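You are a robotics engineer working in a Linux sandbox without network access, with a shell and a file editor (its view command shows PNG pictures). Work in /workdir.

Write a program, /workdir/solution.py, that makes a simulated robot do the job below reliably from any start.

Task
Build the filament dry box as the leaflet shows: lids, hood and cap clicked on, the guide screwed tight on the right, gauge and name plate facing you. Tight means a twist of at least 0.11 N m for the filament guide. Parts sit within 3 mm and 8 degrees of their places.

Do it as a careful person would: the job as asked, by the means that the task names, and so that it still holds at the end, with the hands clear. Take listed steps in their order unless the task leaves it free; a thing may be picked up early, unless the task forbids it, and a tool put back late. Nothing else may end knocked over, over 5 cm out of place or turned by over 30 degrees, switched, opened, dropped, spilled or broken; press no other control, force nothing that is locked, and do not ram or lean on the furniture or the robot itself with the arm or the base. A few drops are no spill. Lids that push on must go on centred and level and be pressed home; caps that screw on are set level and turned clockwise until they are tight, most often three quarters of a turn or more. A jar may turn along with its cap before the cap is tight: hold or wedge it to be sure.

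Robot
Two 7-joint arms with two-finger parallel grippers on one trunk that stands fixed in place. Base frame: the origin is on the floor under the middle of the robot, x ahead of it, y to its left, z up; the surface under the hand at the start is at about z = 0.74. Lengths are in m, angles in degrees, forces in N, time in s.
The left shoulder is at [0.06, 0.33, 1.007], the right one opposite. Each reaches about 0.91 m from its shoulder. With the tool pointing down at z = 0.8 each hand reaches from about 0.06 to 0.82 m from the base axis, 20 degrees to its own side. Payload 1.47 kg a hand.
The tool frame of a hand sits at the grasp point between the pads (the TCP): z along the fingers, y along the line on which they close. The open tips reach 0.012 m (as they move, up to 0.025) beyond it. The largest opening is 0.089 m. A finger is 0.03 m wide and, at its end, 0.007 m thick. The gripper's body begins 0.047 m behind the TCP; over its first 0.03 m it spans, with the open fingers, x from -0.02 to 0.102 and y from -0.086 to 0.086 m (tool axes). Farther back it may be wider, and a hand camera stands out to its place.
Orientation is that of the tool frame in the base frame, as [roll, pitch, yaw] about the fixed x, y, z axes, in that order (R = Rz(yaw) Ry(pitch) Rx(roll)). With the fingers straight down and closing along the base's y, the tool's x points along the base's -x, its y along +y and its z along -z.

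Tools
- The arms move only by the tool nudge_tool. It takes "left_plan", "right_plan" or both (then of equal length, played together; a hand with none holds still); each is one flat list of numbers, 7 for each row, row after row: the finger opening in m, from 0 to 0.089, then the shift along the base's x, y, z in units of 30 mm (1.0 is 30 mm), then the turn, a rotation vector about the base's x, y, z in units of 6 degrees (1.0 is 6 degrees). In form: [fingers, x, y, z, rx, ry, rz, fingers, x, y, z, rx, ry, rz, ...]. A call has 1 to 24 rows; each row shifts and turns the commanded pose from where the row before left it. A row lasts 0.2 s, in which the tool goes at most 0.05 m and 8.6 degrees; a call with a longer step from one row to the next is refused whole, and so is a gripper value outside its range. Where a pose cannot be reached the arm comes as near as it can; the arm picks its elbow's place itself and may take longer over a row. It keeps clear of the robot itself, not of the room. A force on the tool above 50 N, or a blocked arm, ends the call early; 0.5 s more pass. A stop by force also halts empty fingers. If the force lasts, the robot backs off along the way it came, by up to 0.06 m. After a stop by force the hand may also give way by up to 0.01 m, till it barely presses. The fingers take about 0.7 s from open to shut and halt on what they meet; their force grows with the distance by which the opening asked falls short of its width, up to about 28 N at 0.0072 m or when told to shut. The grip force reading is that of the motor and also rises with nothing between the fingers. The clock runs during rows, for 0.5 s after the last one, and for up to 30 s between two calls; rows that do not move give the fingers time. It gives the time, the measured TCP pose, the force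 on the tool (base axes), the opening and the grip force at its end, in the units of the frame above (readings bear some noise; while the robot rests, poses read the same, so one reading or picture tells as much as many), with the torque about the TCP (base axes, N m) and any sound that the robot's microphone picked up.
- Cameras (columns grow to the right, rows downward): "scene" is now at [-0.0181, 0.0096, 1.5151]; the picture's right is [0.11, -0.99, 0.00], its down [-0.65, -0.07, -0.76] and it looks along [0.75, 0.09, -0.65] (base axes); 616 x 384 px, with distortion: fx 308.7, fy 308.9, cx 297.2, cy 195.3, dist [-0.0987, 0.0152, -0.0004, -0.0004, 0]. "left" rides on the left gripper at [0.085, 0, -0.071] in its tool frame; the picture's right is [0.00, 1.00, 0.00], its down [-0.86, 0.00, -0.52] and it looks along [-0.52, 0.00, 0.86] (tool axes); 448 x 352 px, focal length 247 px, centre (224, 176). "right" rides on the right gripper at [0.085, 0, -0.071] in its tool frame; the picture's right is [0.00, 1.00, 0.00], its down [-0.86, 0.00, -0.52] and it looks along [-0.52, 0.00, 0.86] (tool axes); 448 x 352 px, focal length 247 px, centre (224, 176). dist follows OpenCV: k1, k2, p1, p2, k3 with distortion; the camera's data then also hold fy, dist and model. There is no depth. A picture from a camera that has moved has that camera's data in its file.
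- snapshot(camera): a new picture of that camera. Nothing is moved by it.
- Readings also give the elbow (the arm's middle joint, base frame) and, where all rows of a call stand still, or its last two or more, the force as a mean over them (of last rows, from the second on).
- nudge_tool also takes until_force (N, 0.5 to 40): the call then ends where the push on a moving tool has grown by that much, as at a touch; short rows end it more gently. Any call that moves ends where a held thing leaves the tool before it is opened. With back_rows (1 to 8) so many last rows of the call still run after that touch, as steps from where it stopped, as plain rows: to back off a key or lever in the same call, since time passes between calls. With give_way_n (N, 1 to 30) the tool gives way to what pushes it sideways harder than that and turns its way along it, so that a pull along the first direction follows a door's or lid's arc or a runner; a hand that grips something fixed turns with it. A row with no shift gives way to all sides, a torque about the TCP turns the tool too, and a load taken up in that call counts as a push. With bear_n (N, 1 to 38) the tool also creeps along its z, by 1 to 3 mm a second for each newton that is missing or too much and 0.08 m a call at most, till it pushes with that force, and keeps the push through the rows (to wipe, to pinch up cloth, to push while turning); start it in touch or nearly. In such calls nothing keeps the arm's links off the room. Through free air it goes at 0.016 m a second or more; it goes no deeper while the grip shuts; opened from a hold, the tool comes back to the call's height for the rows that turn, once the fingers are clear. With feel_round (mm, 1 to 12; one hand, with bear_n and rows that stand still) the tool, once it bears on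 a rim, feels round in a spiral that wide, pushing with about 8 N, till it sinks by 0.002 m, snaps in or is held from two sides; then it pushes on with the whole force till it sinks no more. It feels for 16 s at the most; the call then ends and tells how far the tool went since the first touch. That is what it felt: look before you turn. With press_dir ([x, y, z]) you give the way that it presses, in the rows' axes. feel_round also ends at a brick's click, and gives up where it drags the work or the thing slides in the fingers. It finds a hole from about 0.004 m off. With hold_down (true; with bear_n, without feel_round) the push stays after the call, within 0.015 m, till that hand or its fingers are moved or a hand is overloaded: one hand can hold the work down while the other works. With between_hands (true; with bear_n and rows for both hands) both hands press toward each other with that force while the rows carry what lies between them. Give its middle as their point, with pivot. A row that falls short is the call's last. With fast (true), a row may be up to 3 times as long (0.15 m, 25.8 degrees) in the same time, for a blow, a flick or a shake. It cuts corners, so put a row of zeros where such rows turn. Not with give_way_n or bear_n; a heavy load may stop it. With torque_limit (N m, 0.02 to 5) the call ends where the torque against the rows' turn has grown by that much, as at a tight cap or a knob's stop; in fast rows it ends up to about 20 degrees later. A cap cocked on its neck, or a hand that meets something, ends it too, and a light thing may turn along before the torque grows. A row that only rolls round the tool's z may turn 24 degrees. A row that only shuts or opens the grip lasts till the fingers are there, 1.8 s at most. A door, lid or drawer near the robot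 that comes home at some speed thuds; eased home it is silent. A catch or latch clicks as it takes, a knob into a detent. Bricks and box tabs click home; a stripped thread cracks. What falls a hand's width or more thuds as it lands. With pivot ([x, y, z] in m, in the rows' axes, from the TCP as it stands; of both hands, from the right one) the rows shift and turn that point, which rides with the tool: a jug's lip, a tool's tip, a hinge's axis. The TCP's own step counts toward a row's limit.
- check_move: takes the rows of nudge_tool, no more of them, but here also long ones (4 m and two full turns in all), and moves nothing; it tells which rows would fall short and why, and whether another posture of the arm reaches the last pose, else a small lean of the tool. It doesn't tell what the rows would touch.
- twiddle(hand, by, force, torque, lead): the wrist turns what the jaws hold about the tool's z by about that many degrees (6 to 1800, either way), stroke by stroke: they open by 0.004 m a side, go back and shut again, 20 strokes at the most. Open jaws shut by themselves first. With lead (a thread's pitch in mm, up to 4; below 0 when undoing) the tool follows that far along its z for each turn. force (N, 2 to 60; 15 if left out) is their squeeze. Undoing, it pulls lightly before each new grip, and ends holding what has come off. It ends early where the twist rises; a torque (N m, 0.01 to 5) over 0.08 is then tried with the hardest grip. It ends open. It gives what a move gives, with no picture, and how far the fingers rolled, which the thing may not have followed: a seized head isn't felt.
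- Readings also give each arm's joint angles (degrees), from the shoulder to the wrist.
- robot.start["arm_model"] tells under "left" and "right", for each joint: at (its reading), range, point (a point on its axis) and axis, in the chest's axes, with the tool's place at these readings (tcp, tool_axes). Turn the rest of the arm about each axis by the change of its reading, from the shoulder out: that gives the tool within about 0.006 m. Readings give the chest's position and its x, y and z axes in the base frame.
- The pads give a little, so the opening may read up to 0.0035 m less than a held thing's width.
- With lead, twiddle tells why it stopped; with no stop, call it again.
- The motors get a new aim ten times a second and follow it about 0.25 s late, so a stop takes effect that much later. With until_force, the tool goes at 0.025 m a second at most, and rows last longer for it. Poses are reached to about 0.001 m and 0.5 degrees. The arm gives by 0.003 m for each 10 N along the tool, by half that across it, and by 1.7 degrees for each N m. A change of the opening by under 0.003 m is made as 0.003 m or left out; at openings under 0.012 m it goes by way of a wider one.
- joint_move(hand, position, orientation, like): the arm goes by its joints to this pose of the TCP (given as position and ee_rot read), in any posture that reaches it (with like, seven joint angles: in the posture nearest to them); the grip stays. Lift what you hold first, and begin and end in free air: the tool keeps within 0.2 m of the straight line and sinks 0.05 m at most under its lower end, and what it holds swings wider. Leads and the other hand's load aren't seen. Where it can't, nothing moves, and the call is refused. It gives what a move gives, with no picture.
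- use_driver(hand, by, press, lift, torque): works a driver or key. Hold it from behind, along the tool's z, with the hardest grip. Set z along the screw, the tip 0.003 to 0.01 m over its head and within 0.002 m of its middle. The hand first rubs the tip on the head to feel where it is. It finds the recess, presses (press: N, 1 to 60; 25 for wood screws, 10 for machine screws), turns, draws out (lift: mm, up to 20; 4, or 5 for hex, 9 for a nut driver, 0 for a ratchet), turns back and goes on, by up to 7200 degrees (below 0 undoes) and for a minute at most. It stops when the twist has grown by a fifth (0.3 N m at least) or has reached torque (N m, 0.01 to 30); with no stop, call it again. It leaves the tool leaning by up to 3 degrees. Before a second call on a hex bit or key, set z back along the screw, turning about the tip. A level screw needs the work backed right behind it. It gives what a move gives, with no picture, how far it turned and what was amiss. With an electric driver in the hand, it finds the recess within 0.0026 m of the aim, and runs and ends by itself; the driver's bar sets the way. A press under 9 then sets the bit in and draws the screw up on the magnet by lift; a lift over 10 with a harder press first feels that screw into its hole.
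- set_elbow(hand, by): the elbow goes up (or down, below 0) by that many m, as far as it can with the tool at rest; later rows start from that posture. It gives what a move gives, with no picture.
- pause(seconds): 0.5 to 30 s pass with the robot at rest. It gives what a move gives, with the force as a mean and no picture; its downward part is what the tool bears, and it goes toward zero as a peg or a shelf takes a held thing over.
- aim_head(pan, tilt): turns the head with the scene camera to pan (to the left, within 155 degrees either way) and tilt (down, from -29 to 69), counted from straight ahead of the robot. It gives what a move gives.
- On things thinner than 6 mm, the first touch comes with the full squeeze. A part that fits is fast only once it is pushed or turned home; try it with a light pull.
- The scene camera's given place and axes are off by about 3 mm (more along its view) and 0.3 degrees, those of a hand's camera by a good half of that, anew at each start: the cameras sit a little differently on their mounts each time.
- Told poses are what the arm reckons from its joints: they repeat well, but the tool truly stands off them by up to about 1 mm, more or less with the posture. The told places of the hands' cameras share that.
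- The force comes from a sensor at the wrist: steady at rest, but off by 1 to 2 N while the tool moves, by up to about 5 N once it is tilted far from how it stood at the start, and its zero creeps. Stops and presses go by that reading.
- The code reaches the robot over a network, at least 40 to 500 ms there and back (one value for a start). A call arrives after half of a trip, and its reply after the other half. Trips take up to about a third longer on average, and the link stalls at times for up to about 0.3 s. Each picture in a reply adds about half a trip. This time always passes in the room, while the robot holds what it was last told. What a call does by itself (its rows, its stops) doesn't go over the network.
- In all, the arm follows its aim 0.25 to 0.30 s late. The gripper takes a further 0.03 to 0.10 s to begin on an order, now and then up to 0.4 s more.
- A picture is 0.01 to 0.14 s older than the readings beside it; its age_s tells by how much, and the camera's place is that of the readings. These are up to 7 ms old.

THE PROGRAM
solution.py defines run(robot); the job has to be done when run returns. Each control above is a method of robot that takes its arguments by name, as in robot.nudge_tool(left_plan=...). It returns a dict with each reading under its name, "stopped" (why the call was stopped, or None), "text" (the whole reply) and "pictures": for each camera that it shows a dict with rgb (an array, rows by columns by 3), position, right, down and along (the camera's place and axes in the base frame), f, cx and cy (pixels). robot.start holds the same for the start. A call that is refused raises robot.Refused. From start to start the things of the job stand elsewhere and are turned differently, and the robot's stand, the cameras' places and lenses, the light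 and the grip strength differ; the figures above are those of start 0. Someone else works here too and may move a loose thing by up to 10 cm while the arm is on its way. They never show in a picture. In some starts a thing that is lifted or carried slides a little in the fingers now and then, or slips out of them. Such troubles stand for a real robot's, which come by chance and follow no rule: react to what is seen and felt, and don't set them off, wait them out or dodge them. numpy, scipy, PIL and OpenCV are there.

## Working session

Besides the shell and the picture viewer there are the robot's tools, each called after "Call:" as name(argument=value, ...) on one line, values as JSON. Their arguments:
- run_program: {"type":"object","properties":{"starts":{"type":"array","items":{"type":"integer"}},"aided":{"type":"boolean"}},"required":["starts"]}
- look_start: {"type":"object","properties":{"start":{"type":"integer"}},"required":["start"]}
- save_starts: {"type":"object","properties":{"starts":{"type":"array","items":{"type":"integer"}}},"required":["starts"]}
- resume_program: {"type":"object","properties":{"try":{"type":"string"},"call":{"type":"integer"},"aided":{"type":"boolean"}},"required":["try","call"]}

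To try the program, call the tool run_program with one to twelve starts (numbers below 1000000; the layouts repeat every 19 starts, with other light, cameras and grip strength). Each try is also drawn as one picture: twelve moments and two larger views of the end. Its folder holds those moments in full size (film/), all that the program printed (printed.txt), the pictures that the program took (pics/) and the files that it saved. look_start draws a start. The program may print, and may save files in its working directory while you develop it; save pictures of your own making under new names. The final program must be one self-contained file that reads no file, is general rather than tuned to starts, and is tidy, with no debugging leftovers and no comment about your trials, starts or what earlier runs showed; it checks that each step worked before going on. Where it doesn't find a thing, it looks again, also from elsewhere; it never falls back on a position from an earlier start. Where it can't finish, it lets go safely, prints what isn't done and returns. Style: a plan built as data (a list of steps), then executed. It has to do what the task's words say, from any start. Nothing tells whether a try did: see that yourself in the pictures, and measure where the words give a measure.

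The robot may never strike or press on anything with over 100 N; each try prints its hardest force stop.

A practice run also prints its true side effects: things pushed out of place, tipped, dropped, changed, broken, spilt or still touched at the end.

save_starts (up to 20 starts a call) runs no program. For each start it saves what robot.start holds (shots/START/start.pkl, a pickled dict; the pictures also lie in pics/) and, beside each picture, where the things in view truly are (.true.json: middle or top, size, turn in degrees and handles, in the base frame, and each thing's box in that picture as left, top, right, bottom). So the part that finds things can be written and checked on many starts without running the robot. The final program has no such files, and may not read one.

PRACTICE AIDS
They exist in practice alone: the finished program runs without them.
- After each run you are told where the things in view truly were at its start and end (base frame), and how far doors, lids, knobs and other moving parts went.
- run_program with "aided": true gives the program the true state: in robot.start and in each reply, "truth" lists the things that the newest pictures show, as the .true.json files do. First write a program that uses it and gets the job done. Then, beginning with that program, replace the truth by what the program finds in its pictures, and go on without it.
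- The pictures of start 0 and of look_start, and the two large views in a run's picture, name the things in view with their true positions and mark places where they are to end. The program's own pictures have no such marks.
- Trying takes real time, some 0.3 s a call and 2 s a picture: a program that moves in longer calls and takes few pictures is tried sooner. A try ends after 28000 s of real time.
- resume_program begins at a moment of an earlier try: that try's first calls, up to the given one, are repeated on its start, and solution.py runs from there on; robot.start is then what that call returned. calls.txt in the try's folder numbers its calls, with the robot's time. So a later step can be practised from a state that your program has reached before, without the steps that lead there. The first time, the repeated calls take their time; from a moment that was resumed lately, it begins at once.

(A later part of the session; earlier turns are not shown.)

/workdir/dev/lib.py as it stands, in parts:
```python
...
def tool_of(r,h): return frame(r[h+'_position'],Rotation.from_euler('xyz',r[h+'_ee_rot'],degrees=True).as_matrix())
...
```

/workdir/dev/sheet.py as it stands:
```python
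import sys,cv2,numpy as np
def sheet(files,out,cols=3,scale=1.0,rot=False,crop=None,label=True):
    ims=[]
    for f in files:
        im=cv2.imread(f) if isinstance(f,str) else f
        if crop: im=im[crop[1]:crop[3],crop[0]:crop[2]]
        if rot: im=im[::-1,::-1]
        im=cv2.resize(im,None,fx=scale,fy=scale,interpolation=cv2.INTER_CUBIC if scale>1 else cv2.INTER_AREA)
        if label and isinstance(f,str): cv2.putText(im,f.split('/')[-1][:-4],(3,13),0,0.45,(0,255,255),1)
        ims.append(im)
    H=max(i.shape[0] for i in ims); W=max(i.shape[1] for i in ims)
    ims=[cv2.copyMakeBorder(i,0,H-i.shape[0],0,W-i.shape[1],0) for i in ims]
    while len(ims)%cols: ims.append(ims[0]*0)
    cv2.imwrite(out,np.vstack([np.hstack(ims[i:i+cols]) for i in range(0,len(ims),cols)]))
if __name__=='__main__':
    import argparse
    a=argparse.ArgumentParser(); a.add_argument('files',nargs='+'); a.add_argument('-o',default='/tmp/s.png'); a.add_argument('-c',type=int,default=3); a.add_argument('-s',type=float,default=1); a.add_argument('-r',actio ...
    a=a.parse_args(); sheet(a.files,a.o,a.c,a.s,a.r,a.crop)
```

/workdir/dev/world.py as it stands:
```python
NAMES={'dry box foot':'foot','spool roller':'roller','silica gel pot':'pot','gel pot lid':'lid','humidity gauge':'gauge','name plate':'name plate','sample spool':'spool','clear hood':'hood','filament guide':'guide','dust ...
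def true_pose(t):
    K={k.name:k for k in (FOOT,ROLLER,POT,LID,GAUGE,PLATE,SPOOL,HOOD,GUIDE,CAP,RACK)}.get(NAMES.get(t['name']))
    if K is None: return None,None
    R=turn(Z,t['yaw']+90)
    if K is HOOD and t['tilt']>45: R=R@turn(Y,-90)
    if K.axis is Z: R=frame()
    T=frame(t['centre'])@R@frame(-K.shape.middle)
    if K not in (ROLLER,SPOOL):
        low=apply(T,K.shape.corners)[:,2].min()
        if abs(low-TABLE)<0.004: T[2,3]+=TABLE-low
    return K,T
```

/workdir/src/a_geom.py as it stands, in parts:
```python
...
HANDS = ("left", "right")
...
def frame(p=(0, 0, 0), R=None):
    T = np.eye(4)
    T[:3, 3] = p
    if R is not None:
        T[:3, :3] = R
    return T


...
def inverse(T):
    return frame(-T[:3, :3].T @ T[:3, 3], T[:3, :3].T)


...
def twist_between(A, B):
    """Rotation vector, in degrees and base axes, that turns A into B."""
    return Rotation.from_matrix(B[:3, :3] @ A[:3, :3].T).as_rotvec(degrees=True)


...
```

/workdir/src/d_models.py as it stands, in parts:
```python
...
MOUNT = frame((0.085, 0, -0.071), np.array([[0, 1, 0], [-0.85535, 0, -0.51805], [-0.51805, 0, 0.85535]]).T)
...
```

```bash
cd /workdir; cat > /tmp/t.py <<'E'
exec(open('/workdir/dev/lib.py').read())
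import zlib,re
for run in ('runs/025_start69','runs/025_start71','runs/025_start57'):
    st=pickle.loads(zlib.decompress(open(sorted(glob.glob(run+'/state_*'))[0],'rb').read()))['start']
    for h in HANDS:
        p=st['pictures'][h]; C=frame(p['position'],np.array([p['right'],p['down'],p['along']]).T); M=inverse(tool_of(st,h))@C
        print(run[-2:],h,'told mount',(M[:3,3]*1000).round(1),'rot',twist_between(MOUNT,M).round(2),'start pos',st[h+'_position'],st[h+'_ee_rot'],'cam',np.round(p['position'],5))
print(open('runs/025_start69/pics/'+sorted(__import__('os').listdir('runs/025_start69/pics'))[10]).read()[:600])
E
python3 /tmp/t.py; ls runs/025_start69/pics | head -12 | tr '\n' ' '; head -8 runs/025_start69/log.txt | sed 's/  */ /g' | cut -c1-100
```

```text
69 left told mount [ 85.5   0.8 -70. ] rot [0.01 0.01 0.06] start pos [0.4446, 0.1283, 1.0364] [-180.0, -0.1, 180.0] cam [0.36 0.13 1.11]
69 right told mount [ 85.2  -0.8 -71.7] rot [0.04 0.07 0.06] start pos [0.4644, -0.2364, 1.0034] [-180.0, 0.0, 180.0] cam [ 0.38 -0.24  1.08]
71 left told mount [ 85.6  -0.2 -70.1] rot [ 0.01  0.1  -0.02] start pos [0.3958, 0.239, 1.0656] [179.9, 0.0, 179.8] cam [0.31 0.24 1.14]
71 right told mount [ 84.6  -0.7 -71.7] rot [-0.    0.05 -0.06] start pos [0.5561, -0.1776, 0.9804] [-180.0, -0.1, 179.9] cam [ 0.47 -0.18  1.05]
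57 left told mount [ 84.2   0.1 -70.1] rot [ 0.12  0.1  -0.01] start pos [0.3935, 0.2443, 1.0878] [-179.9, 0.1, 179.9] cam [0.31 0.24 1.16]
57 right told mount [ 85.6   0.7 -71.7] rot [0.1  0.13 0.01] start pos [0.3783, -0.1009, 1.0773] [180.0, 0.0, 180.0] cam [ 0.29 -0.1   1.15]
{"position": [0.7604, 0.1507, 1.1433], "right": [0.0022, -1.0, 0.0036], "down": [-1.0, -0.0022, 0.0055], "along": [-0.0055, -0.0036, -1.0], "f": 246.8, "cx": 224.0, "cy": 176.0, "age_s": 0.042}
000_left.json 000_left.png 000_right.json 000_right.png 000_scene.json 000_scene.png 005_left.json 005_left.png 007_left.json 007_left.png 010_left.json 010_left.png  #1 joint r t3 p [ 379.3 -499.7 1069.6] F [-0.1, 0.3, 0.0] M [-0.04, -0.01, -0.01] g 0.0887 0.0 q [-
 #2 joint l t7 p [ 543.6 520.3 1039.8] F [0.4, 0.1, 0.3] M [-0.01, 0.06, 0.0] g 0.0887 0.0 q [-20 -1
 #3 nudge l t8 p [ 543.9 520. 1039.9] F [0.3, -0.1, -0.1] M [0.0, 0.02, 0.02] g 0.0887 0.1 q [-20 -1
 #5 nudge l t12 p [ 723.6 419.4 1040.1] F [0.5, 0.0, 0.3] M [-0.01, 0.08, 0.0] g 0.0887 0.1 q [-11 1
 #7 nudge l t15 p [ 724.2 149.6 1040.1] F [0.1, 0.5, 0.2] M [-0.07, 0.03, -0.02] g 0.0887 0.1 q [ 14
 #9 joint l t18 p [ 463.8 310. 1040.5] F [0.5, 0.1, 0.3] M [-0.01, 0.08, 0.0] g 0.0887 0.0 q [ 2 -37
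 #10 nudge l t20 p [ 463.6 310. 1039.2] F [0.6, 0.0, 0.3] M [-0.01, 0.09, 0.0] g 0.0887 0.0 q [ 2 -3
 #12 joint l t23 p [ 494.2 81.1 1040. ] F [0.3, 0.2, 0.1] M [-0.03, 0.04, -0.01] g 0.0887 0.1 q [ 31
```

```bash
cd /workdir; grep ' found \| plan ' runs/025_start65/log.txt | sed 's/  */ /g;s/\[ /[/g' | cut -c1-110 | sed -n '1,24p' | grep -v 'gauge\|plate\|guide\|cap'; echo; sed -n '/#104 /,/#113 /p' runs/025_start66/log.txt | sed 's/  */ /g;s/\[ /[/g' | cut -c1-140; grep ' found ' runs/025_start66/log.txt | head -9 | sed 's/  */ /g;s/\[ /[/g' | cut -c1-100; echo; sed -n '/#52[89] /,/#535 /p' runs/025_start65/log.txt | sed 's/  */ /g;s/\[ /[/g' | cut -c1-140; grep -n 'pressed\|twists' runs/025_start65/log.txt | sed 's/  */ /g' | cut -c1-100
```

```text
 #29 found foot m0.67 [648.8 100.7 755.8] tilt 0 err [-1.2 0.7 -0.2] tilt 0 yaw 0.0
 #29 found spool m0.47 [685.7 345.4 806. ] tilt 0 err [0.7 -2.6 0. ] tilt 90 yaw -0.1
 #29 found hood m0.40 [709.1 -178.2 788.4] tilt 90 err [-0.9 0.8 -0.6] tilt 90 yaw 0.1
 #29 found roller m0.46 [489.4 137.4 762.5] tilt 0 err [2.4 -1.6 -0.5] tilt 90 yaw -0.4
 #29 found roller m0.45 [498.4 67.9 762.5] tilt 0 err [3.4 -2.1 -0.5] tilt 90 yaw 0.1
 #29 found roller rack m0.45 [490.1 103.9 751.5] tilt 0 err [-0.9 -1.1 0.5] tilt 0 yaw -0.8
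 #29 found pot m0.49 [501.5 406.8 759.8] tilt 0 err [0.5 -2.2 -0.2] tilt 0
 #29 found pot m0.39 [752.4 387.4 759.8] tilt 0 err [1.4 -2.6 -0.2] tilt 0
 #29 found pot m0.38 [609.6 342.9 759.8] tilt 0 err [0.6 -1.1 -0.2] tilt 0
 #29 found lid m0.53 [500.4 275.8 745.4] tilt 0 err [0.4 -2.2 0.4] tilt 0
 #29 found lid m0.52 [601.1 482.5 745.4] tilt 0 err [1.1 -1.5 0.4] tilt 0
 #29 found lid m0.49 [556.5 361.6 745.4] tilt 0 err [0.5 -1.4 0.4] tilt 0
 #30 plan roller l1 lean 8 open 0.044/0.032 q [29 16 -4 135 -8 22 39] to [658.8 134.7 767. ]
 #33 plan roller l1 lean 8 open 0.044/0.032 q [29 16 -4 135 -9 22 40] to [658.8 134.7 767. ]
 #48 plan roller l1 lean 8 open 0.044/0.032 q [36 22 -4 126 -8 27 46] to [661. 64.8 767.6]
 #50 plan roller l1 lean 8 open 0.044/0.032 q [37 22 -4 126 -8 26 47] to [661. 64.8 767.6]
 #68 plan pot l3 lean 22 open 0.038/0.042 q [-20 27 13 118 29 31 -92] to [682.7 175.5 749.8]
 #72 plan pot l3 lean 22 open 0.038/0.042 q [-20 27 13 118 29 31 -93] to [682.7 175.5 749.8]
 #116 found spool m0.45 [685.9 345.7 806. ] tilt 0 err [0.9 -2.3 0. ] tilt 90 yaw 0.0
 #116 found hood m0.35 [709. -178.4 788.4] tilt 90 err [-1. 0.6 -0.6] tilt 90 yaw 0.2

 #104 locate foot moved [-0.1 0. 0. ] [0. 0. 0.] s0.71/0.58 L0.50 err [-2.2 -0.8 -0.3] tilt 0 yaw 0.1
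 #104 locate pot moved [0.2 -0.5 0.2] [0. 0. 0.] s0.82/0.91 L0.54 err [-1.9 -0.2 -0.1] tilt 0
 #104 result pot [22.2 -77.5 10.2]
 #105 pause l t211 p [662.7 -16.7 857.6] F [-0.5, 0.0, 0.1] M [0.0, -0.08, 0.01] g 0.0337 0.0 q [24 40 8 83 -7 42 4]
== place pot 105 211.1 cpu 49
 #105 plan pot l5 lean 38 open 0.035/0.042 q [-13 68 12 46 24 82 -119] to [635.7 126.2 749.9]
 #106 nudge l t215 p [662.1 -16.3 980.4] F [-0.4, -0.1, -0.2] M [0.01, -0.06, 0.02] g 0.0337 0.0 q [24 34 9 73 -6 58 3]
 #107 joint l t219 p [690.3 290.3 980.1] F [-0.5, 0.5, 0.3] M [0.01, -0.07, 0.03] g 0.0337 0.1 q [-16 49 13 49 26 96 -111]
 #108 nudge l t221 p [720.3 288.9 850.8] F [-0.8, 1.8, 1.6] M [0.05, -0.02, -0.01] g 0.0888 0.7 q [-14 64 13 44 23 88 -115]
 #109 locate pot moved [0.8 1.5 -0.1] [0. 0. 0.] s0.76/1.00 L0.64 err [-1.5 0. -0.3] tilt 0
 #109 plan pot l5 lean 38 open 0.038/0.042 q [-13 68 12 46 24 83 -119] to [635.7 126.2 749.9]
 #110 nudge l t226 p [722.3 289.4 851.9] F [0.5, 0.5, 2.6] M [-0.03, 0.01, 0.03] g 0.0381 0.2 q [-14 64 13 43 23 89 -115]
 #111 nudge l t227 p [723. 290.6 843.7] F [0.7, 1.5, 1.8] M [-0.09, -0.03, 0.03] g 0.0389 0.0 STOP q [-14 65 13 43 23 88 -116]
the hand met something on its way to the pot; looking again
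 #112 nudge l t228 p [721.8 289.8 843.8] F [0.1, 1.1, 2.4] M [-0.06, -0.01, 0.05] g 0.0522 0.1 q [-14 64 13 44 23 88 -116]
 #113 nudge l t230 p [726.7 312.1 871. ] F [-0.6, 0.3, 0.2] M [-0.01, -0.06, 0.03] g 0.0507 0.1 q [-13 78 17 15 19 102 -110]
 #29 found foot m0.72 [647.9 48.6 755.8] tilt 0 err [-2.1 -1.4 -0.2] tilt 0 yaw 0.2
 #29 found spool m0.57 [654.4 246.9 806. ] tilt 0 err [-2.6 -1.1 0. ] tilt 90 yaw 0.9
 #29 found hood m0.35 [729.9 -186.1 788.4] tilt 90 err [-0.1 -1.1 -0.6] tilt 90 yaw 0.7
 #29 found roller m0.57 [485.7 4.9 762.5] tilt 0 err [-0.3 -1.1 -0.5] tilt 90 yaw 0.0
 #29 found roller m0.52 [489.5 -65.2 762.5] tilt 0 err [-0.5 -1.2 -0.5] tilt 90 yaw 0.8
 #29 found roller rack m0.56 [487.3 -30.8 751.5] tilt 0 err [-0.7 -1.8 0.5] tilt 0 yaw 0.0
 #29 found pot m0.61 [717.7 277.5 759.8] tilt 0 err [-2.3 -1.5 -0.2] tilt 0
 #29 found pot m0.49 [535.1 155.8 759.8] tilt 0 err [-1.9 -1.2 -0.2] tilt 0
 #29 found pot m0.44 [600.9 -127.3 759.8] tilt 0 err [0.9 -0.3 -0.2] tilt 0

 #528 nudge l t1074 p [662.3 28.9 940.1] F [-0.3, -0.3, 0.3] M [0.06, -0.08, 0.03] g 0.0455 0.1 q [15 36 11 75 7 61 -57]
 #529 nudge l t1080 p [661.1 22.2 939.9] F [0.1, -0.4, -0.4] M [0.07, -0.05, 0.03] g 0.0455 0.0 q [41 36 -15 77 -3 59 49]
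 #530 locate guide moved [-0. 0. -0.2] [0. 0. 0.] s0.40/1.00 L0.63 err [2.7 -0.8 2.5] tilt 0
 #531 nudge l t1082 p [660.7 24.3 938.9] F [0.2, -0.5, -0.3] M [0.07, -0.02, 0.03] g 0.0455 0.1 q [41 35 -15 77 -3 58 49]
 #532 pause l t1083 p [660.7 24.3 938.8] F [0.1, -0.4, -0.2] M [0.06, -0.04, 0.03] g 0.0455 0.0 q [41 35 -15 77 -3 58 49]
 #533 nudge l t1084 p [660.9 24.9 939. ] F [0.1, 1.5, -0.2] M [0.09, -0.01, 0.03] g 0.0255 27.8 HEARD pop q [41 35 -15 77 -3 58 49]
 #534 nudge l t1086 p [660.5 24.9 940.1] F [-0.4, 0.8, 1.7] M [0.06, -0.05, 0.04] g 0.0255 27.4 q [39 33 -13 80 -3 55 40]
 #535 nudge l t1088 p [660.2 25.3 940. ] F [0.1, 0.3, 2.4] M [0.01, -0.04, 0.03] g 0.0255 28.0 q [37 32 -10 82 -2 53 31]
282: #233 pressed lid [ 0.3 0.4 -6. ] 1
445: #363 pressed hood [-0.8 0.3 -4.3] 1
498: twists [-1 -3 -2 -3 0 1 1 1 0 1 2]
516: twists [ 0 -2 0 0 -4 -3 -1 -5 1 -3 1]
534: twists [ 1 -3 -2 -2 -3 -3 -4 -2 -2 -2 -3]
553: twists [ 1 -3 -2 -1 1 1 -1 1 1 0 0]
571: twists [ 1 -1 -1 1 -2 1 2 -3 2 -1 1]
589: twists [ 1 -1 1 1 -1 2 0 1 0 0 -2]
607: twists [ 0 -2 -3 -1 1 2 2 1 2 0 0]
625: twists [ 0 -2 1 1 2 1 1 1 0 1 1]
643: twists [ 0 0 -2 -2 1 3 3 2 2 0 3]
661: twists [ 1 0 0 0 -2 -3 0 -2 2 3 0]
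679: twists [-2 -3 0 0 -3 -3 -1 1 0 2 2]
694: twists [ 4 12 13 15 13 15 12 34]
745: #634 pressed cap [-0.8 -0.6 -7. ] 1
```

```bash
cd /workdir; ls; ls src dev; wc -l src/*; cat dev/build.sh; cat src/a_geom.py src/b_kin.py src/c_shape.py
```

```text
__pycache__
dev
pics
runs
shots
solution.py
src
start0
dev:
aid.py
base0.py
base1.py
build.sh
cam.py
colstats.py
fitcap.py
fitfoot.py
fithood.py
fitparts.py
fitspool.py
lib.py
m_end.py
m_hood.py
m_screw.py
m_skip.py
main1.py
main2.py
main3.py
main4.py
none.py
ov.py
res.sh
sheet.py
show.sh
summ.py
testfind.py
testheld.py
testhood.py
testplan.py
world.py

src:
a_geom.py
b_kin.py
c_shape.py
d_models.py
d_parts.py
e_view.py
e_work.py
f_plan.py
g_arm.py
j_job.py
k_main.py
   82 src/a_geom.py
   78 src/b_kin.py
  147 src/c_shape.py
   45 src/d_models.py
  146 src/d_parts.py
  172 src/e_view.py
  203 src/e_work.py
  226 src/f_plan.py
  156 src/g_arm.py
  432 src/j_job.py
   23 src/k_main.py
 1710 total
#!/bin/bash
cd /workdir
if [ -n "$1" ]; then cat src/*.py dev/world.py dev/aid.py "$@" > solution.py; else cat src/*.py > solution.py; fi
python3 -m py_compile solution.py && wc -l solution.py
import collections
import copy
import functools
import itertools

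import cv2
import numpy as np
from scipy import ndimage
from scipy.spatial.transform import Rotation

HANDS = ("left", "right")
X, Y, Z = np.eye(3)


class Trouble(Exception):
    """A step did not work out; the job looks again and tries once more."""


# ---------------------------------------------------------------- frames

def frame(p=(0, 0, 0), R=None):
    T = np.eye(4)
    T[:3, 3] = p
    if R is not None:
        T[:3, :3] = R
    return T


def turn(axis, degrees):
    return frame(R=Rotation.from_rotvec(np.asarray(axis, float) * np.radians(degrees)).as_matrix())


def shift(x=0.0, y=0.0, z=0.0):
    return frame((x, y, z))


def inverse(T):
    return frame(-T[:3, :3].T @ T[:3, 3], T[:3, :3].T)


def apply(T, points):
    return np.asarray(points, float) @ T[:3, :3].T + T[:3, 3]


def about(point, axis, degrees):
    return frame(point) @ turn(axis, degrees) @ frame(-np.asarray(point))


def unit(v):
    return v / (np.linalg.norm(v, axis=-1, keepdims=True) + 1e-12)


def angle_between(a, b):
    return float(np.degrees(np.arccos(np.clip(unit(a) @ unit(b), -1, 1))))


def swing(a, b):
    """Rotation vector, in degrees, of the least turn that brings the direction a to b."""
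    return unit(np.cross(a, b)) * angle_between(a, b)


def heading(v):
    return float(np.degrees(np.arctan2(v[1], v[0])))


def wrap(degrees, period=360.0):
    return (degrees + period / 2) % period - period / 2


def distance(A, B):
    return float(np.linalg.norm(A[:3, 3] - B[:3, 3]))


def twist_between(A, B):
    """Rotation vector, in degrees and base axes, that turns A into B."""
    return Rotation.from_matrix(B[:3, :3] @ A[:3, :3].T).as_rotvec(degrees=True)


def tool_axes(azimuth, lean):
    """Tool leaning `lean` from straight down toward `azimuth`, its camera on that side."""
    return turn(Z, azimuth) @ turn(Y, -lean) @ turn(X, 180)


# ---------------------------------------------------------------- arm kinematics

class Kinematics:
    """Forward and inverse kinematics of one arm, for many postures at once (degrees)."""

    STIFF = np.array([0.0, 0.04, 0.4, 0.0, 0.2, 0.0, 0.02])
    STRAIGHT_ELBOW = 22.0

    def __init__(self, start, hand):
        model = start["arm_model"][hand]
        chest = frame(start["chest position"], np.array(start["chest axes"]).T)
        self.zero = np.array(model["at"], float)
        self.low, self.high = np.array(model["range"], float).T
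        self.low[3] = self.STRAIGHT_ELBOW
        self.points = apply(chest, model["point"])
        self.axes = unit(np.array(model["axis"]) @ chest[:3, :3].T)
        self.tool = chest @ frame(model["tcp"], Rotation.from_matrix(np.array(model["tool_axes"]).T).as_matrix())
        self.shoulder = self.points[0]
        self.side = np.sign(self.shoulder[1])
        self.cross = np.array([np.cross(np.eye(3), a) for a in self.axes])

    def forward(self, q):
        """Tool frames, and each joint's point and axis."""
        q = np.atleast_2d(q)
        n = len(q)
        angle = np.radians(q - self.zero)
        R, t = np.tile(np.eye(3), (n, 1, 1)), np.zeros((n, 3))
        points, axes = np.empty((n, 7, 3)), np.empty((n, 7, 3))
        for j, K in enumerate(self.cross):
            points[:, j], axes[:, j] = R @ self.points[j] + t, R @ self.axes[j]
            a = angle[:, j, None, None]
            R = R @ (np.eye(3) + np.sin(a) * K + (1 - np.cos(a)) * (K @ K))
            t = points[:, j] - R @ self.points[j]
        T = np.tile(np.eye(4), (n, 1, 1))
        T[:, :3, :3], T[:, :3, 3] = R @ self.tool[:3, :3], R @ self.tool[:3, 3] + t
        return T, points, axes

    def _linearise(self, q, goals):
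        T, points, axes = self.forward(q)
        spin = Rotation.from_matrix(goals[:, :3, :3] @ T[:, :3, :3].transpose(0, 2, 1)).as_rotvec()
        error = np.concatenate([goals[:, :3, 3] - T[:, :3, 3], 0.3 * spin], axis=1)
        J = np.concatenate([np.cross(axes, T[:, None, :3, 3] - points), 0.3 * axes], axis=2)
        return error, J.transpose(0, 2, 1)

    def solve(self, goals, q, rounds=12, rest=None):
        """Damped least squares from the postures q; the free elbow is drawn toward `rest`."""
        q = np.array(q, float)
        for k in range(rounds):
            error, J = self._linearise(q, goals)
            back = J.transpose(0, 2, 1) @ np.linalg.inv(J @ J.transpose(0, 2, 1) + 2e-4 * np.eye(6))
            wish = np.radians(rest - q) * self.STIFF if rest is not None and k < rounds - 6 else 0 * q
            step = wish + (back @ (error - (J @ wish[..., None])[..., 0])[..., None])[..., 0]
            step /= np.maximum(1.0, np.abs(step).max(axis=1, keepdims=True) / 0.5)
            q = np.clip(q + np.degrees(step), self.low + 4, self.high - 4)
        error, J = self._linearise(q, goals)
        ease = np.sqrt(np.abs(np.linalg.eigvalsh(J @ J.transpose(0, 2, 1))[:, 0]))
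        return q, np.where(np.linalg.norm(error, axis=1) < 0.0008, ease, 0.0)

    def postures(self, goals, rest):
        """A posture like `rest` for each goal, and its ease (zero out of reach)."""
        q = np.tile(np.array(rest, float), (len(goals), 1))
        out = goals[:, :3, 3] - 0.2 * goals[:, :3, 2] - self.shoulder
        q[:, 0] -= self.side * np.degrees(np.arctan2(out[:, 1], out[:, 0]))
        local = self.forward(q)[0][:, :3, :3].transpose(0, 2, 1) @ goals[:, :3, :3]
        roll = np.degrees(np.arctan2(local[:, 1, 0] - local[:, 0, 1], local[:, 0, 0] + local[:, 1, 1]))
        q[:, 6] = np.clip(roll * np.sign(self.axes[6] @ self.tool[:3, 2]), -160, 160)
        return self.solve(goals, q, rounds=26, rest=np.array(rest, float))

    def balls(self, q):
        """Centres and radii of balls that cover the elbow, forearm and wrist."""
        T, points, axes = self.forward(q)
        elbow, wrist, flange = points[:, 3], points[:, 4], points[:, 6]
        back = axes[:, 4] * np.sign(((elbow - wrist) * axes[:, 4]).sum(axis=1, keepdims=True))
        centres = [elbow, wrist] + [wrist + back * d for d in (0.07, 0.14, 0.21, 0.28)]
        centres += [flange - T[:, :3, 2] * d for d in (0.04, 0.11)]
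        return np.stack(centres, axis=1), np.array([0.08, 0.075, 0.07, 0.06, 0.06, 0.06, 0.055, 0.06])


# ---------------------------------------------------------------- solids

BARE, DARK, GREY, WHITE, RED, ORANGE, YELLOW, GREEN, TEAL, BLUE = (1 << bit for bit in range(10))


class Solid:
    """A box, or a cylinder or tube along its z, with its place in the owner's frame (metres).

    It looks "drawn" (its edges show), "plain" (they do not) or "glass" (it hides nothing either).
    """

    def __init__(self, is_round, T, half, look="drawn", bore=-1.0):
        self.is_round, self.T, self.half, self.look, self.bore = is_round, T, np.array(half, float), look, bore
        self.back = inverse(T)
        rims = np.vstack([circle(0, 0, z, half[0], half[0] / 3)[:, :3] for z in (-half[2], half[2])])
        self.corners = apply(T, rims if is_round else self.half * list(itertools.product((-1, 1), repeat=3)))
        self.colour = self.tints = 0

    def clearance(self, points):
        p = np.abs(apply(self.back, points))
        if self.is_round:
            r = np.hypot(p[..., 0], p[..., 1])
            d = np.stack([np.maximum(r - self.half[0], self.bore - r), p[..., 2] - self.half[2]], axis=-1)
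        else:
            d = p - self.half
        return np.linalg.norm(np.maximum(d, 0), axis=-1) + np.minimum(d.max(axis=-1), 0)

    def hides(self, eye, points, grow):
        """Whether the line of sight to each point runs through the solid."""
        o, half = apply(self.back, eye), self.half + grow
        d = apply(self.back, points) - o
        d = np.where(np.abs(d) < 1e-9, 1e-9, d)
        a, b = (-half - o) / d, (half - o) / d
        near, far = np.minimum(a, b).max(axis=1), np.maximum(a, b).min(axis=1)
        if self.is_round:
            dd, od = (d[:, :2] ** 2).sum(axis=1), d[:, :2] @ o[:2]
            root = np.sqrt(np.maximum(od ** 2 - dd * (o[:2] @ o[:2] - half[0] ** 2), 0))
            near, far = np.maximum(near, (-od - root) / dd), np.minimum(far, (-od + root) / dd)
        return np.minimum(far, 1.0) > np.maximum(near, 0.0)

    def edges(self, eye, step):
        """Points on the edges and outline, with their directions."""
        r, _, h = self.half
        if self.is_round:
            e = apply(self.back, eye)
            runs = [circle(0, 0, z, radius, step) for z in (-h, h) for radius in (r, self.bore) if radius > 0]
            spread = np.arccos(min(1.0, r / max(np.hypot(e[0], e[1]), 1e-9)))
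            for a in np.arctan2(e[1], e[0]) + np.array([-spread, spread]):
                runs.append(line((r * np.cos(a), r * np.sin(a), -h), (r * np.cos(a), r * np.sin(a), h), step))
        else:
            corners = self.half * list(itertools.product((-1, 1), repeat=3))
            runs = [line(a, b, step) for a, b in itertools.combinations(corners, 2) if (a != b).sum() == 1]
        runs = np.vstack(runs)
        return np.hstack([apply(self.T, runs[:, :3]), runs[:, 3:] @ self.T[:3, :3].T])

    def surface(self, step):
        """Points spread over the surface."""
        ticks = [np.linspace(-h, h, int(np.ceil(2 * h / step)) + 1) for h in self.half]
        p = np.array(list(itertools.product(*ticks)))
        p = p[(np.abs(p) >= self.half - 1e-9).any(axis=1)]
        if self.is_round:
            p[:, :2] = unit(p[:, :2]) * np.abs(p[:, :2]).max(axis=1, keepdims=True)
        return apply(self.T, p)


def line(a, b, step):
    a, b = np.asarray(a, float), np.asarray(b, float)
    n = max(1, int(np.linalg.norm(b - a) / step))
    return np.hstack([a + (b - a) * ((np.arange(n) + 0.5) / n)[:, None], np.tile(unit(b - a), (n, 1))])


def circle(x, y, z, r, step):
    a = np.linspace(0, 2 * np.pi, max(12, int(2 * np.pi * r / step)), endpoint=False)
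    return np.c_[x + r * np.cos(a), y + r * np.sin(a), z + 0 * a, -np.sin(a), np.cos(a), 0 * a]


def box(xs, ys, zs, look="drawn"):
    """A box from its extents in millimetres."""
    spans = np.array([xs, ys, zs], float) / 1000
    return Solid(False, frame(spans.mean(axis=1)), np.abs(spans[:, 1] - spans[:, 0]) / 2, look)


def cylinder(radius, zs, x=0.0, y=0.0, look="drawn", bore=-1000.0):
    """An upright cylinder from its measures in millimetres."""
    return Solid(True, frame(np.array([x, y, sum(zs) / 2]) / 1000),
                 np.array([radius, radius, abs(zs[1] - zs[0]) / 2]) / 1000, look, bore / 1000)


def drum(radius, xs, bore=-1000.0):
    """A cylinder that lies along x."""
    upright = cylinder(radius, xs, bore=bore)
    return Solid(True, turn(Y, 90) @ upright.T, upright.half, bore=upright.bore)


def painted(colour, *solids, or_else=0):
    """Gives solids the colour by which they are found, and others that they may show as well."""
    for solid in solids:
        solid.colour, solid.tints = colour, colour | or_else
    return list(solids)


def rectangle(x, y, half_x, half_y, z):
    corners = [(x + a * half_x, y + b * half_y, z) for a, b in ((-1, -1), (1, -1), (1, 1), (-1, 1))]
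    return list(zip(corners, corners[1:] + corners[:1]))


def walls(x, y, outer, inner, zs, look):
    """The four walls between two rectangles, given by their half sizes."""
    return [wall for s in (-1, 1) for wall in (
        box((x + s * inner[0], x + s * outer[0]), (y - outer[1], y + outer[1]), zs, look),
        box((x - outer[0], x + outer[0]), (y + s * inner[1], y + s * outer[1]), zs, look))]


class Shape:
    """Solids, and further lines (two ends) and level circles (x, y, z, radius) in millimetres."""

    def __init__(self, solids, lines=(), circles=(), clear=False):
        self.solids, self.clear = solids, clear
        self.coloured = [s for s in solids if s.colour]
        self.colours = {s.colour: s.tints for s in self.coloured}
        self.lines = np.array(lines, float) / 1000
        self.circles = np.array(circles, float) / 1000
        self.corners = np.vstack([s.corners for s in solids])
        self.low, self.high = self.corners.min(axis=0), self.corners.max(axis=0)
        self.middle = (self.low + self.high) / 2
        self.radius = np.linalg.norm(self.corners - self.middle, axis=1).max()

    def clearance(self, T, points):
        local = apply(inverse(T), points)
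        return np.min([s.clearance(local) for s in self.solids], axis=0)

    def hides(self, T, eye, points, grow):
        back = inverse(T)
        eye, points = apply(back, eye), apply(back, points)
        return np.any([s.hides(eye, points, grow) for s in self.solids if s.look != "glass"], axis=0)

    def edges(self, T, eye, step):
        local_eye = apply(inverse(T), eye)
        runs = [s.edges(local_eye, step) for s in self.solids if s.look == "drawn"]
        runs += [line(a, b, step) for a, b in self.lines] + [circle(*c, step) for c in self.circles]
        runs = np.vstack(runs)
        return apply(T, runs[:, :3]), runs[:, 3:] @ T[:3, :3].T

    def surface(self, step):
        return np.vstack([s.surface(step) for s in self.solids])
```

```bash
cd /workdir; cat src/d_models.py src/d_parts.py
```

```text
# ---------------------------------------------------------------- the hand

TABLE = 0.74
OPEN = 0.089
MOUNT = frame((0.085, 0, -0.071), np.array([[0, 1, 0], [-0.85535, 0, -0.51805], [-0.51805, 0, 0.85535]]).T)


def finger_tip(gap):
    """How far the finger tips reach beyond the TCP; they swing on links."""
    return float(np.sqrt(0.055 ** 2 - (gap / 2 - 0.009) ** 2) - 0.030)


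def hand_parts(gap):
    """The solids of a hand at this opening, each with the room it is to keep and its grain."""
    g, t = gap * 500, finger_tip(gap) * 1000
    parts = [(cylinder(57, (-160, -76)), 0.006, 0.016), (box((50, 103), (-22, 22), (-100, -47)), 0.006, 0.014)]
    for s in (-1, 1):
        parts += [(box((-15, 15), (s * g, s * (g + 7.5)), (t - 14, t)), 0.001, 0.005),
                  (box((-15, 15), (s * g, s * (g + 12)), (t - 37, t - 14)), 0.001, 0.008),
                  (box((-20, 20), (s * g, s * (g + 22)), (t - 51, t - 37)), 0.002, 0.014),
                  (box((-20, 20), (s * g, s * (g + 39)), (-76, t - 51)), 0.003, 0.014)]
    return parts


@functools.lru_cache(None)
def hand_points(gap):
    clouds = [(solid.surface(grain), room) for solid, room, grain in hand_parts(gap)]
    return np.vstack([c for c, _ in clouds]), np.hstack([np.full(len(c), room) for c, room in clouds])


def finger_shape(gap):
    return Shape([solid for solid, _, _ in hand_parts(gap)[2:]])


def finger_outline(gap):
    """The edges of the finger tips as the hand's own camera sees them."""
    g, t = gap * 500, finger_tip(gap) * 1000 - 1.4
    lines = []
    for s in (-1, 1):
        inner, outer = s * g, s * (g + 7.5)
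        lines += [[(14.8, s * (g + 2), t - 0.25), (14.8, outer, t - 0.25)], [(12, inner, t), (-12, inner, t)],
                  [(-14.6, inner, t - 2), (-14.6, inner, t - 26)], [(14.8, outer, t), (14.8, outer, t - 13)]]
    return Shape([box((-1, 1), (-1, 1), (t - 1, t), "plain")], lines, clear=True)


# ---------------------------------------------------------------- the parts

Grasp = collections.namedtuple("Grasp", "T width cost")


def pinches(at, width, reach, leans, depth=3.0, cost=0.0, sides=(0, 180)):
    """Grasps that close along the y of the frame `at` on its origin, coming from its z.

    The lowest corner of the pads ends `reach` mm past that origin, at each lean of the tool.
    """
    grasps = []
    for side, lean in itertools.product(sides, leans):
        sin, cos = abs(np.sin(np.radians(lean))), max(np.cos(np.radians(lean)), 1e-3)
        deep = np.clip((reach - 15 * sin) / cos, depth, reach)
        aside = np.sign(lean) * np.clip((reach - deep * cos) / max(sin, 1e-3) - 15, -11, 0)
        pad = shift(aside / 1000, 0, finger_tip(width / 1000) - deep / 1000)
        grasps.append(Grasp(at @ tool_axes(side, lean) @ inverse(pad), width / 1000, cost + abs(lean - 15) / 60))
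    return grasps


def presses(height, leans=(12, 20, 30, 40, 50, 60)):
    """Poses in which the lower edge of the shut finger tips lies just over the middle of a top."""
    edge = shift(-0.015, 0, finger_tip(0))
    return [Grasp(mm(z=height + 4) @ tool_axes(0, lean) @ inverse(edge), 0.0, lean / 60) for lean in leans]


def mm(x=0.0, y=0.0, z=0.0):
    return shift(x / 1000, y / 1000, z / 1000)


class Kind:
    """A sort of part: its shape, the turns that leave it the same, and the ways to grip it.

    `rests` are the ways it can lie on the table, and `yaws` the headings that a search tells apart.
    It stands `proud` of its seat by so many millimetres until it is clicked or screwed home.
    """

    def __init__(self, name, shape, turns=(frame(),), grasps=(), axis=None, hauls=(), rests=(frame(),),
                 yaws=range(0, 180, 15), proud=0.0):
        self.name, self.shape, self.turns, self.axis = name, shape, np.array(turns), axis
        self.grasps, self.hauls, self.yaws, self.proud = grasps, hauls, yaws, proud
        self.rests = [shift(z=TABLE - (shape.corners @ R[2, :3]).min()) @ R for R in rests]
        self.points = shape.surface(min(0.012, shape.radius / 4))

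    def stands_round(self, T):
        """Whether a turn about the vertical leaves the part the same in this pose."""
        return self.axis is not None and abs(T[2, :3] @ self.axis) > 0.99


def foot_shape():
    solids = painted(DARK, box((-54.7, 54.8), (-106.5, 106.5), (0, 10), "plain"),
                     box((-74.8, -54), (-107.5, 107.5), (0, 9)), or_else=GREY)
    lines, circles = rectangle(0, 0, 49.4, 101.4, 10), []
    for x, y, outer, inner, top, lip in ((0, 0, (54.8, 106.5), (49.4, 101.4), 17, 14.4),
                                         (-26, -75, (10.6, 20.6), (7.4, 17.4), 17.8, 16.3),
                                         (-65.8, 0, (7.6, 28.5), (4.7, 25.4), 16.3, 14.8)):
        solids += walls(x, y, outer, inner, (9, lip), "plain")
        solids += walls(x, y, outer, np.array(outer) - 1.5, (lip, top), "plain")
        lines += rectangle(x, y, *outer, top) + rectangle(x, y, *inner, lip)
    lines += rectangle(0, 0, 55.5, 107.8, 1)
    for x, y in RINGS:
        solids.append(cylinder(18.6, (10, 17.7), x, y, "glass", bore=15.5))
        circles += [(x, y, 17.7, 18.6), (x, y, 15.7, 15.5)]
    for x, y in itertools.product((-31, 31), (-34, 34)):
        solids += [box((x - 3, x + 3), (y + s * 4.5, y + s * 10), (10, 31.5)) for s in (-1, 1)]
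        solids.append(box((x - 3, x + 3), (y - 10, y + 10), (10, 22.5)))
    return Shape(solids, lines, circles)


def hood_shape():
    outer, inner = (48.4, 100.3), (46.4, 98.3)
    solids = painted(ORANGE, box((-7.8, 7.8), (-29.2, 29.2), (149.6, 172)))
    solids += painted(DARK, box((-48.4, 48.4), (-100.3, 100.3), (147.6, 149.6)), or_else=GREY)
    solids += painted(YELLOW, cylinder(9, (149.6, 153), 0, -71.8), cylinder(4, (153, 163), 0, -71.8), or_else=ORANGE)
    solids += [box((a * 45.4, a * 48.4), (b * 97.3, b * 100.3), (9.5, 147.6)) for a in (-1, 1) for b in (-1, 1)]
    solids += walls(0, 0, outer, inner, (0, 9.5), "plain") + walls(0, 0, outer, inner, (9.5, 147.6), "glass")
    return Shape(solids, rectangle(0, 0, *outer, 0) + rectangle(0, 0, *outer, 9.5))


RINGS = ((22, 77), (22, -77), (-22, 77))
ROUND = [turn(Z, a) for a in range(0, 360, 15)]
LEANS = (0, 8, 15, 22, 30, 38, 45)
CROSSWISE = turn(Z, 90)

ROUND_RESTS = (frame(), turn(Y, 90))
BLOCK_RESTS = (frame(), turn(Y, 90), turn(X, 90))

FOOT = Kind("foot", foot_shape(), yaws=range(-75, 91, 15))
ROLLER = Kind("roller",
              Shape(painted(ORANGE, drum(10, (-24, 24)), drum(14, (-26.5, -24)), drum(14, (24, 26.5))) + [drum(4, (-34, 34))]),
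              [turn(Z, 0), turn(Z, 180)], pinches(frame(), 20, 13, (0, 8, 15, 21, 26), sides=(0,)), X,
              rests=(mm(z=8.5), frame()))
POT = Kind("pot", Shape(painted(WHITE | GREY, cylinder(15, (0, 33.5)), cylinder(12, (33.5, 39.5)), or_else=ORANGE)
                        + painted(ORANGE, cylinder(9.3, (39.4, 39.5)))),
           ROUND, pinches(mm(z=27), 30, 10, LEANS, sides=(0,)), Z, rests=ROUND_RESTS, yaws=range(0, 360, 15))
LID = Kind("lid", Shape(painted(TEAL, cylinder(15.45, (0, 10.3))) + [cylinder(14.8, (10.3, 10.9))],
                        circles=[(0, 0, 10.9, r + side) for r in (3.1, 6.6, 10.1) for side in (-0.5, 0.5)]),
           ROUND, pinches(mm(z=8), 31.2, 6.3, LEANS, sides=(0,)), Z, rests=ROUND_RESTS, proud=1.2)
GAUGE = Kind("gauge", Shape(painted(WHITE | GREY, box((-7, 7), (-17, 17), (0, 32)))),
             grasps=pinches(mm(z=26) @ CROSSWISE, 14, 12, (-15, 0, 15, 30), cost=0.1)
             + pinches(mm(z=28), 34, 6.5, (-15,) + LEANS), rests=BLOCK_RESTS)
PLATE = Kind("name plate", Shape(painted(YELLOW, box((-4, 4), (-25, 25), (0, 24)))),
             grasps=pinches(mm(z=18) @ CROSSWISE, 8, 7, (-15, 0, 15, 30))
             + pinches(mm(z=18), 50, 9, (-15,) + LEANS), rests=BLOCK_RESTS)
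SPOOL = Kind("spool", Shape(painted(GREEN, drum(52, (-19, 19), 26))
                            + painted(GREEN, drum(60, (-22, -19), 26), drum(60, (19, 22), 26), or_else=DARK)),
             [turn(Z, a) @ turn(X, b) for a in (0, 180) for b in range(-60, 61, 20)],
             pinches(mm(z=45) @ CROSSWISE, 44, 15, (0,), sides=(0,))
             + [g for s in (-1, 1) for g in pinches(mm(-20.5, s * 38.8), 42.4, 18.3, (60,), 12.4, -0.3, (0,))], X,
             rests=(mm(z=6), turn(Y, 90)))
HOOD = Kind("hood", hood_shape(),
            grasps=pinches(mm(z=164), 60, 12, range(-75, 76, 15), depth=8)
            + pinches(mm(z=169), 60, 11, (-90, 90), depth=10)
            + pinches(mm(z=164) @ CROSSWISE, 16, 12, (0, 15, 30), cost=0.2),
            hauls=[g for a in (-1, 1) for b in (-1, 1) for g in pinches(
                mm(a * 20, b * 99.5, 8) @ turn(X, 180) @ turn(Z, 90 + a * 90), 3, 16, (30, 42), 10, sides=(0,))]
            + [g for a in (-20, 20) for g in pinches(mm(z=173) @ turn(Z, a), 61, 16, (90,), 16)],
            rests=(frame(), turn(Y, -90), turn(Y, 90)), yaws=range(0, 360, 15), proud=1.2)
GUIDE = Kind("guide", Shape(painted(BLUE, cylinder(11.8, (0, 11)), cylinder(13, (11, 21)), cylinder(5, (21, 30)))),
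             ROUND, pinches(mm(z=16), 26, 11, LEANS, depth=5, sides=(0,)), Z, rests=ROUND_RESTS,
             yaws=range(0, 360, 15), proud=4.8)
CAP = Kind("cap", Shape(painted(RED, cylinder(8.95, (0, 14.6))) + [cylinder(7.5, (14.6, 16))]),
           ROUND, pinches(mm(z=11), 18, 8, LEANS, sides=(0,)), Z,
           rests=ROUND_RESTS, proud=1.2)

RACK = Kind("roller rack", Shape(painted(WHITE | GREY, box((-38, 38), (-60, 60), (0, 5)), or_else=DARK)
                                 + [box((a * 28, a * 35), (b * 24, b * 46), (5, 23), "plain")
                                    for a in (-1, 1) for b in (-1, 1)]))
SPOOL_HOLDER = Shape([box((-30, 30), (-52, 52), (-66, -39))])


class Thing:
    """A part and where it was last seen; once built in, its seat and whether it has been made fast."""

    def __init__(self, kind, T):
        self.kind, self.T = kind, T
        self.seat, self.fast, self.faced = None, False, False

    @property
    def body(self):
        return self.kind.shape, self.T

    @property
    def centre(self):
        return apply(self.T, self.kind.shape.middle)
```

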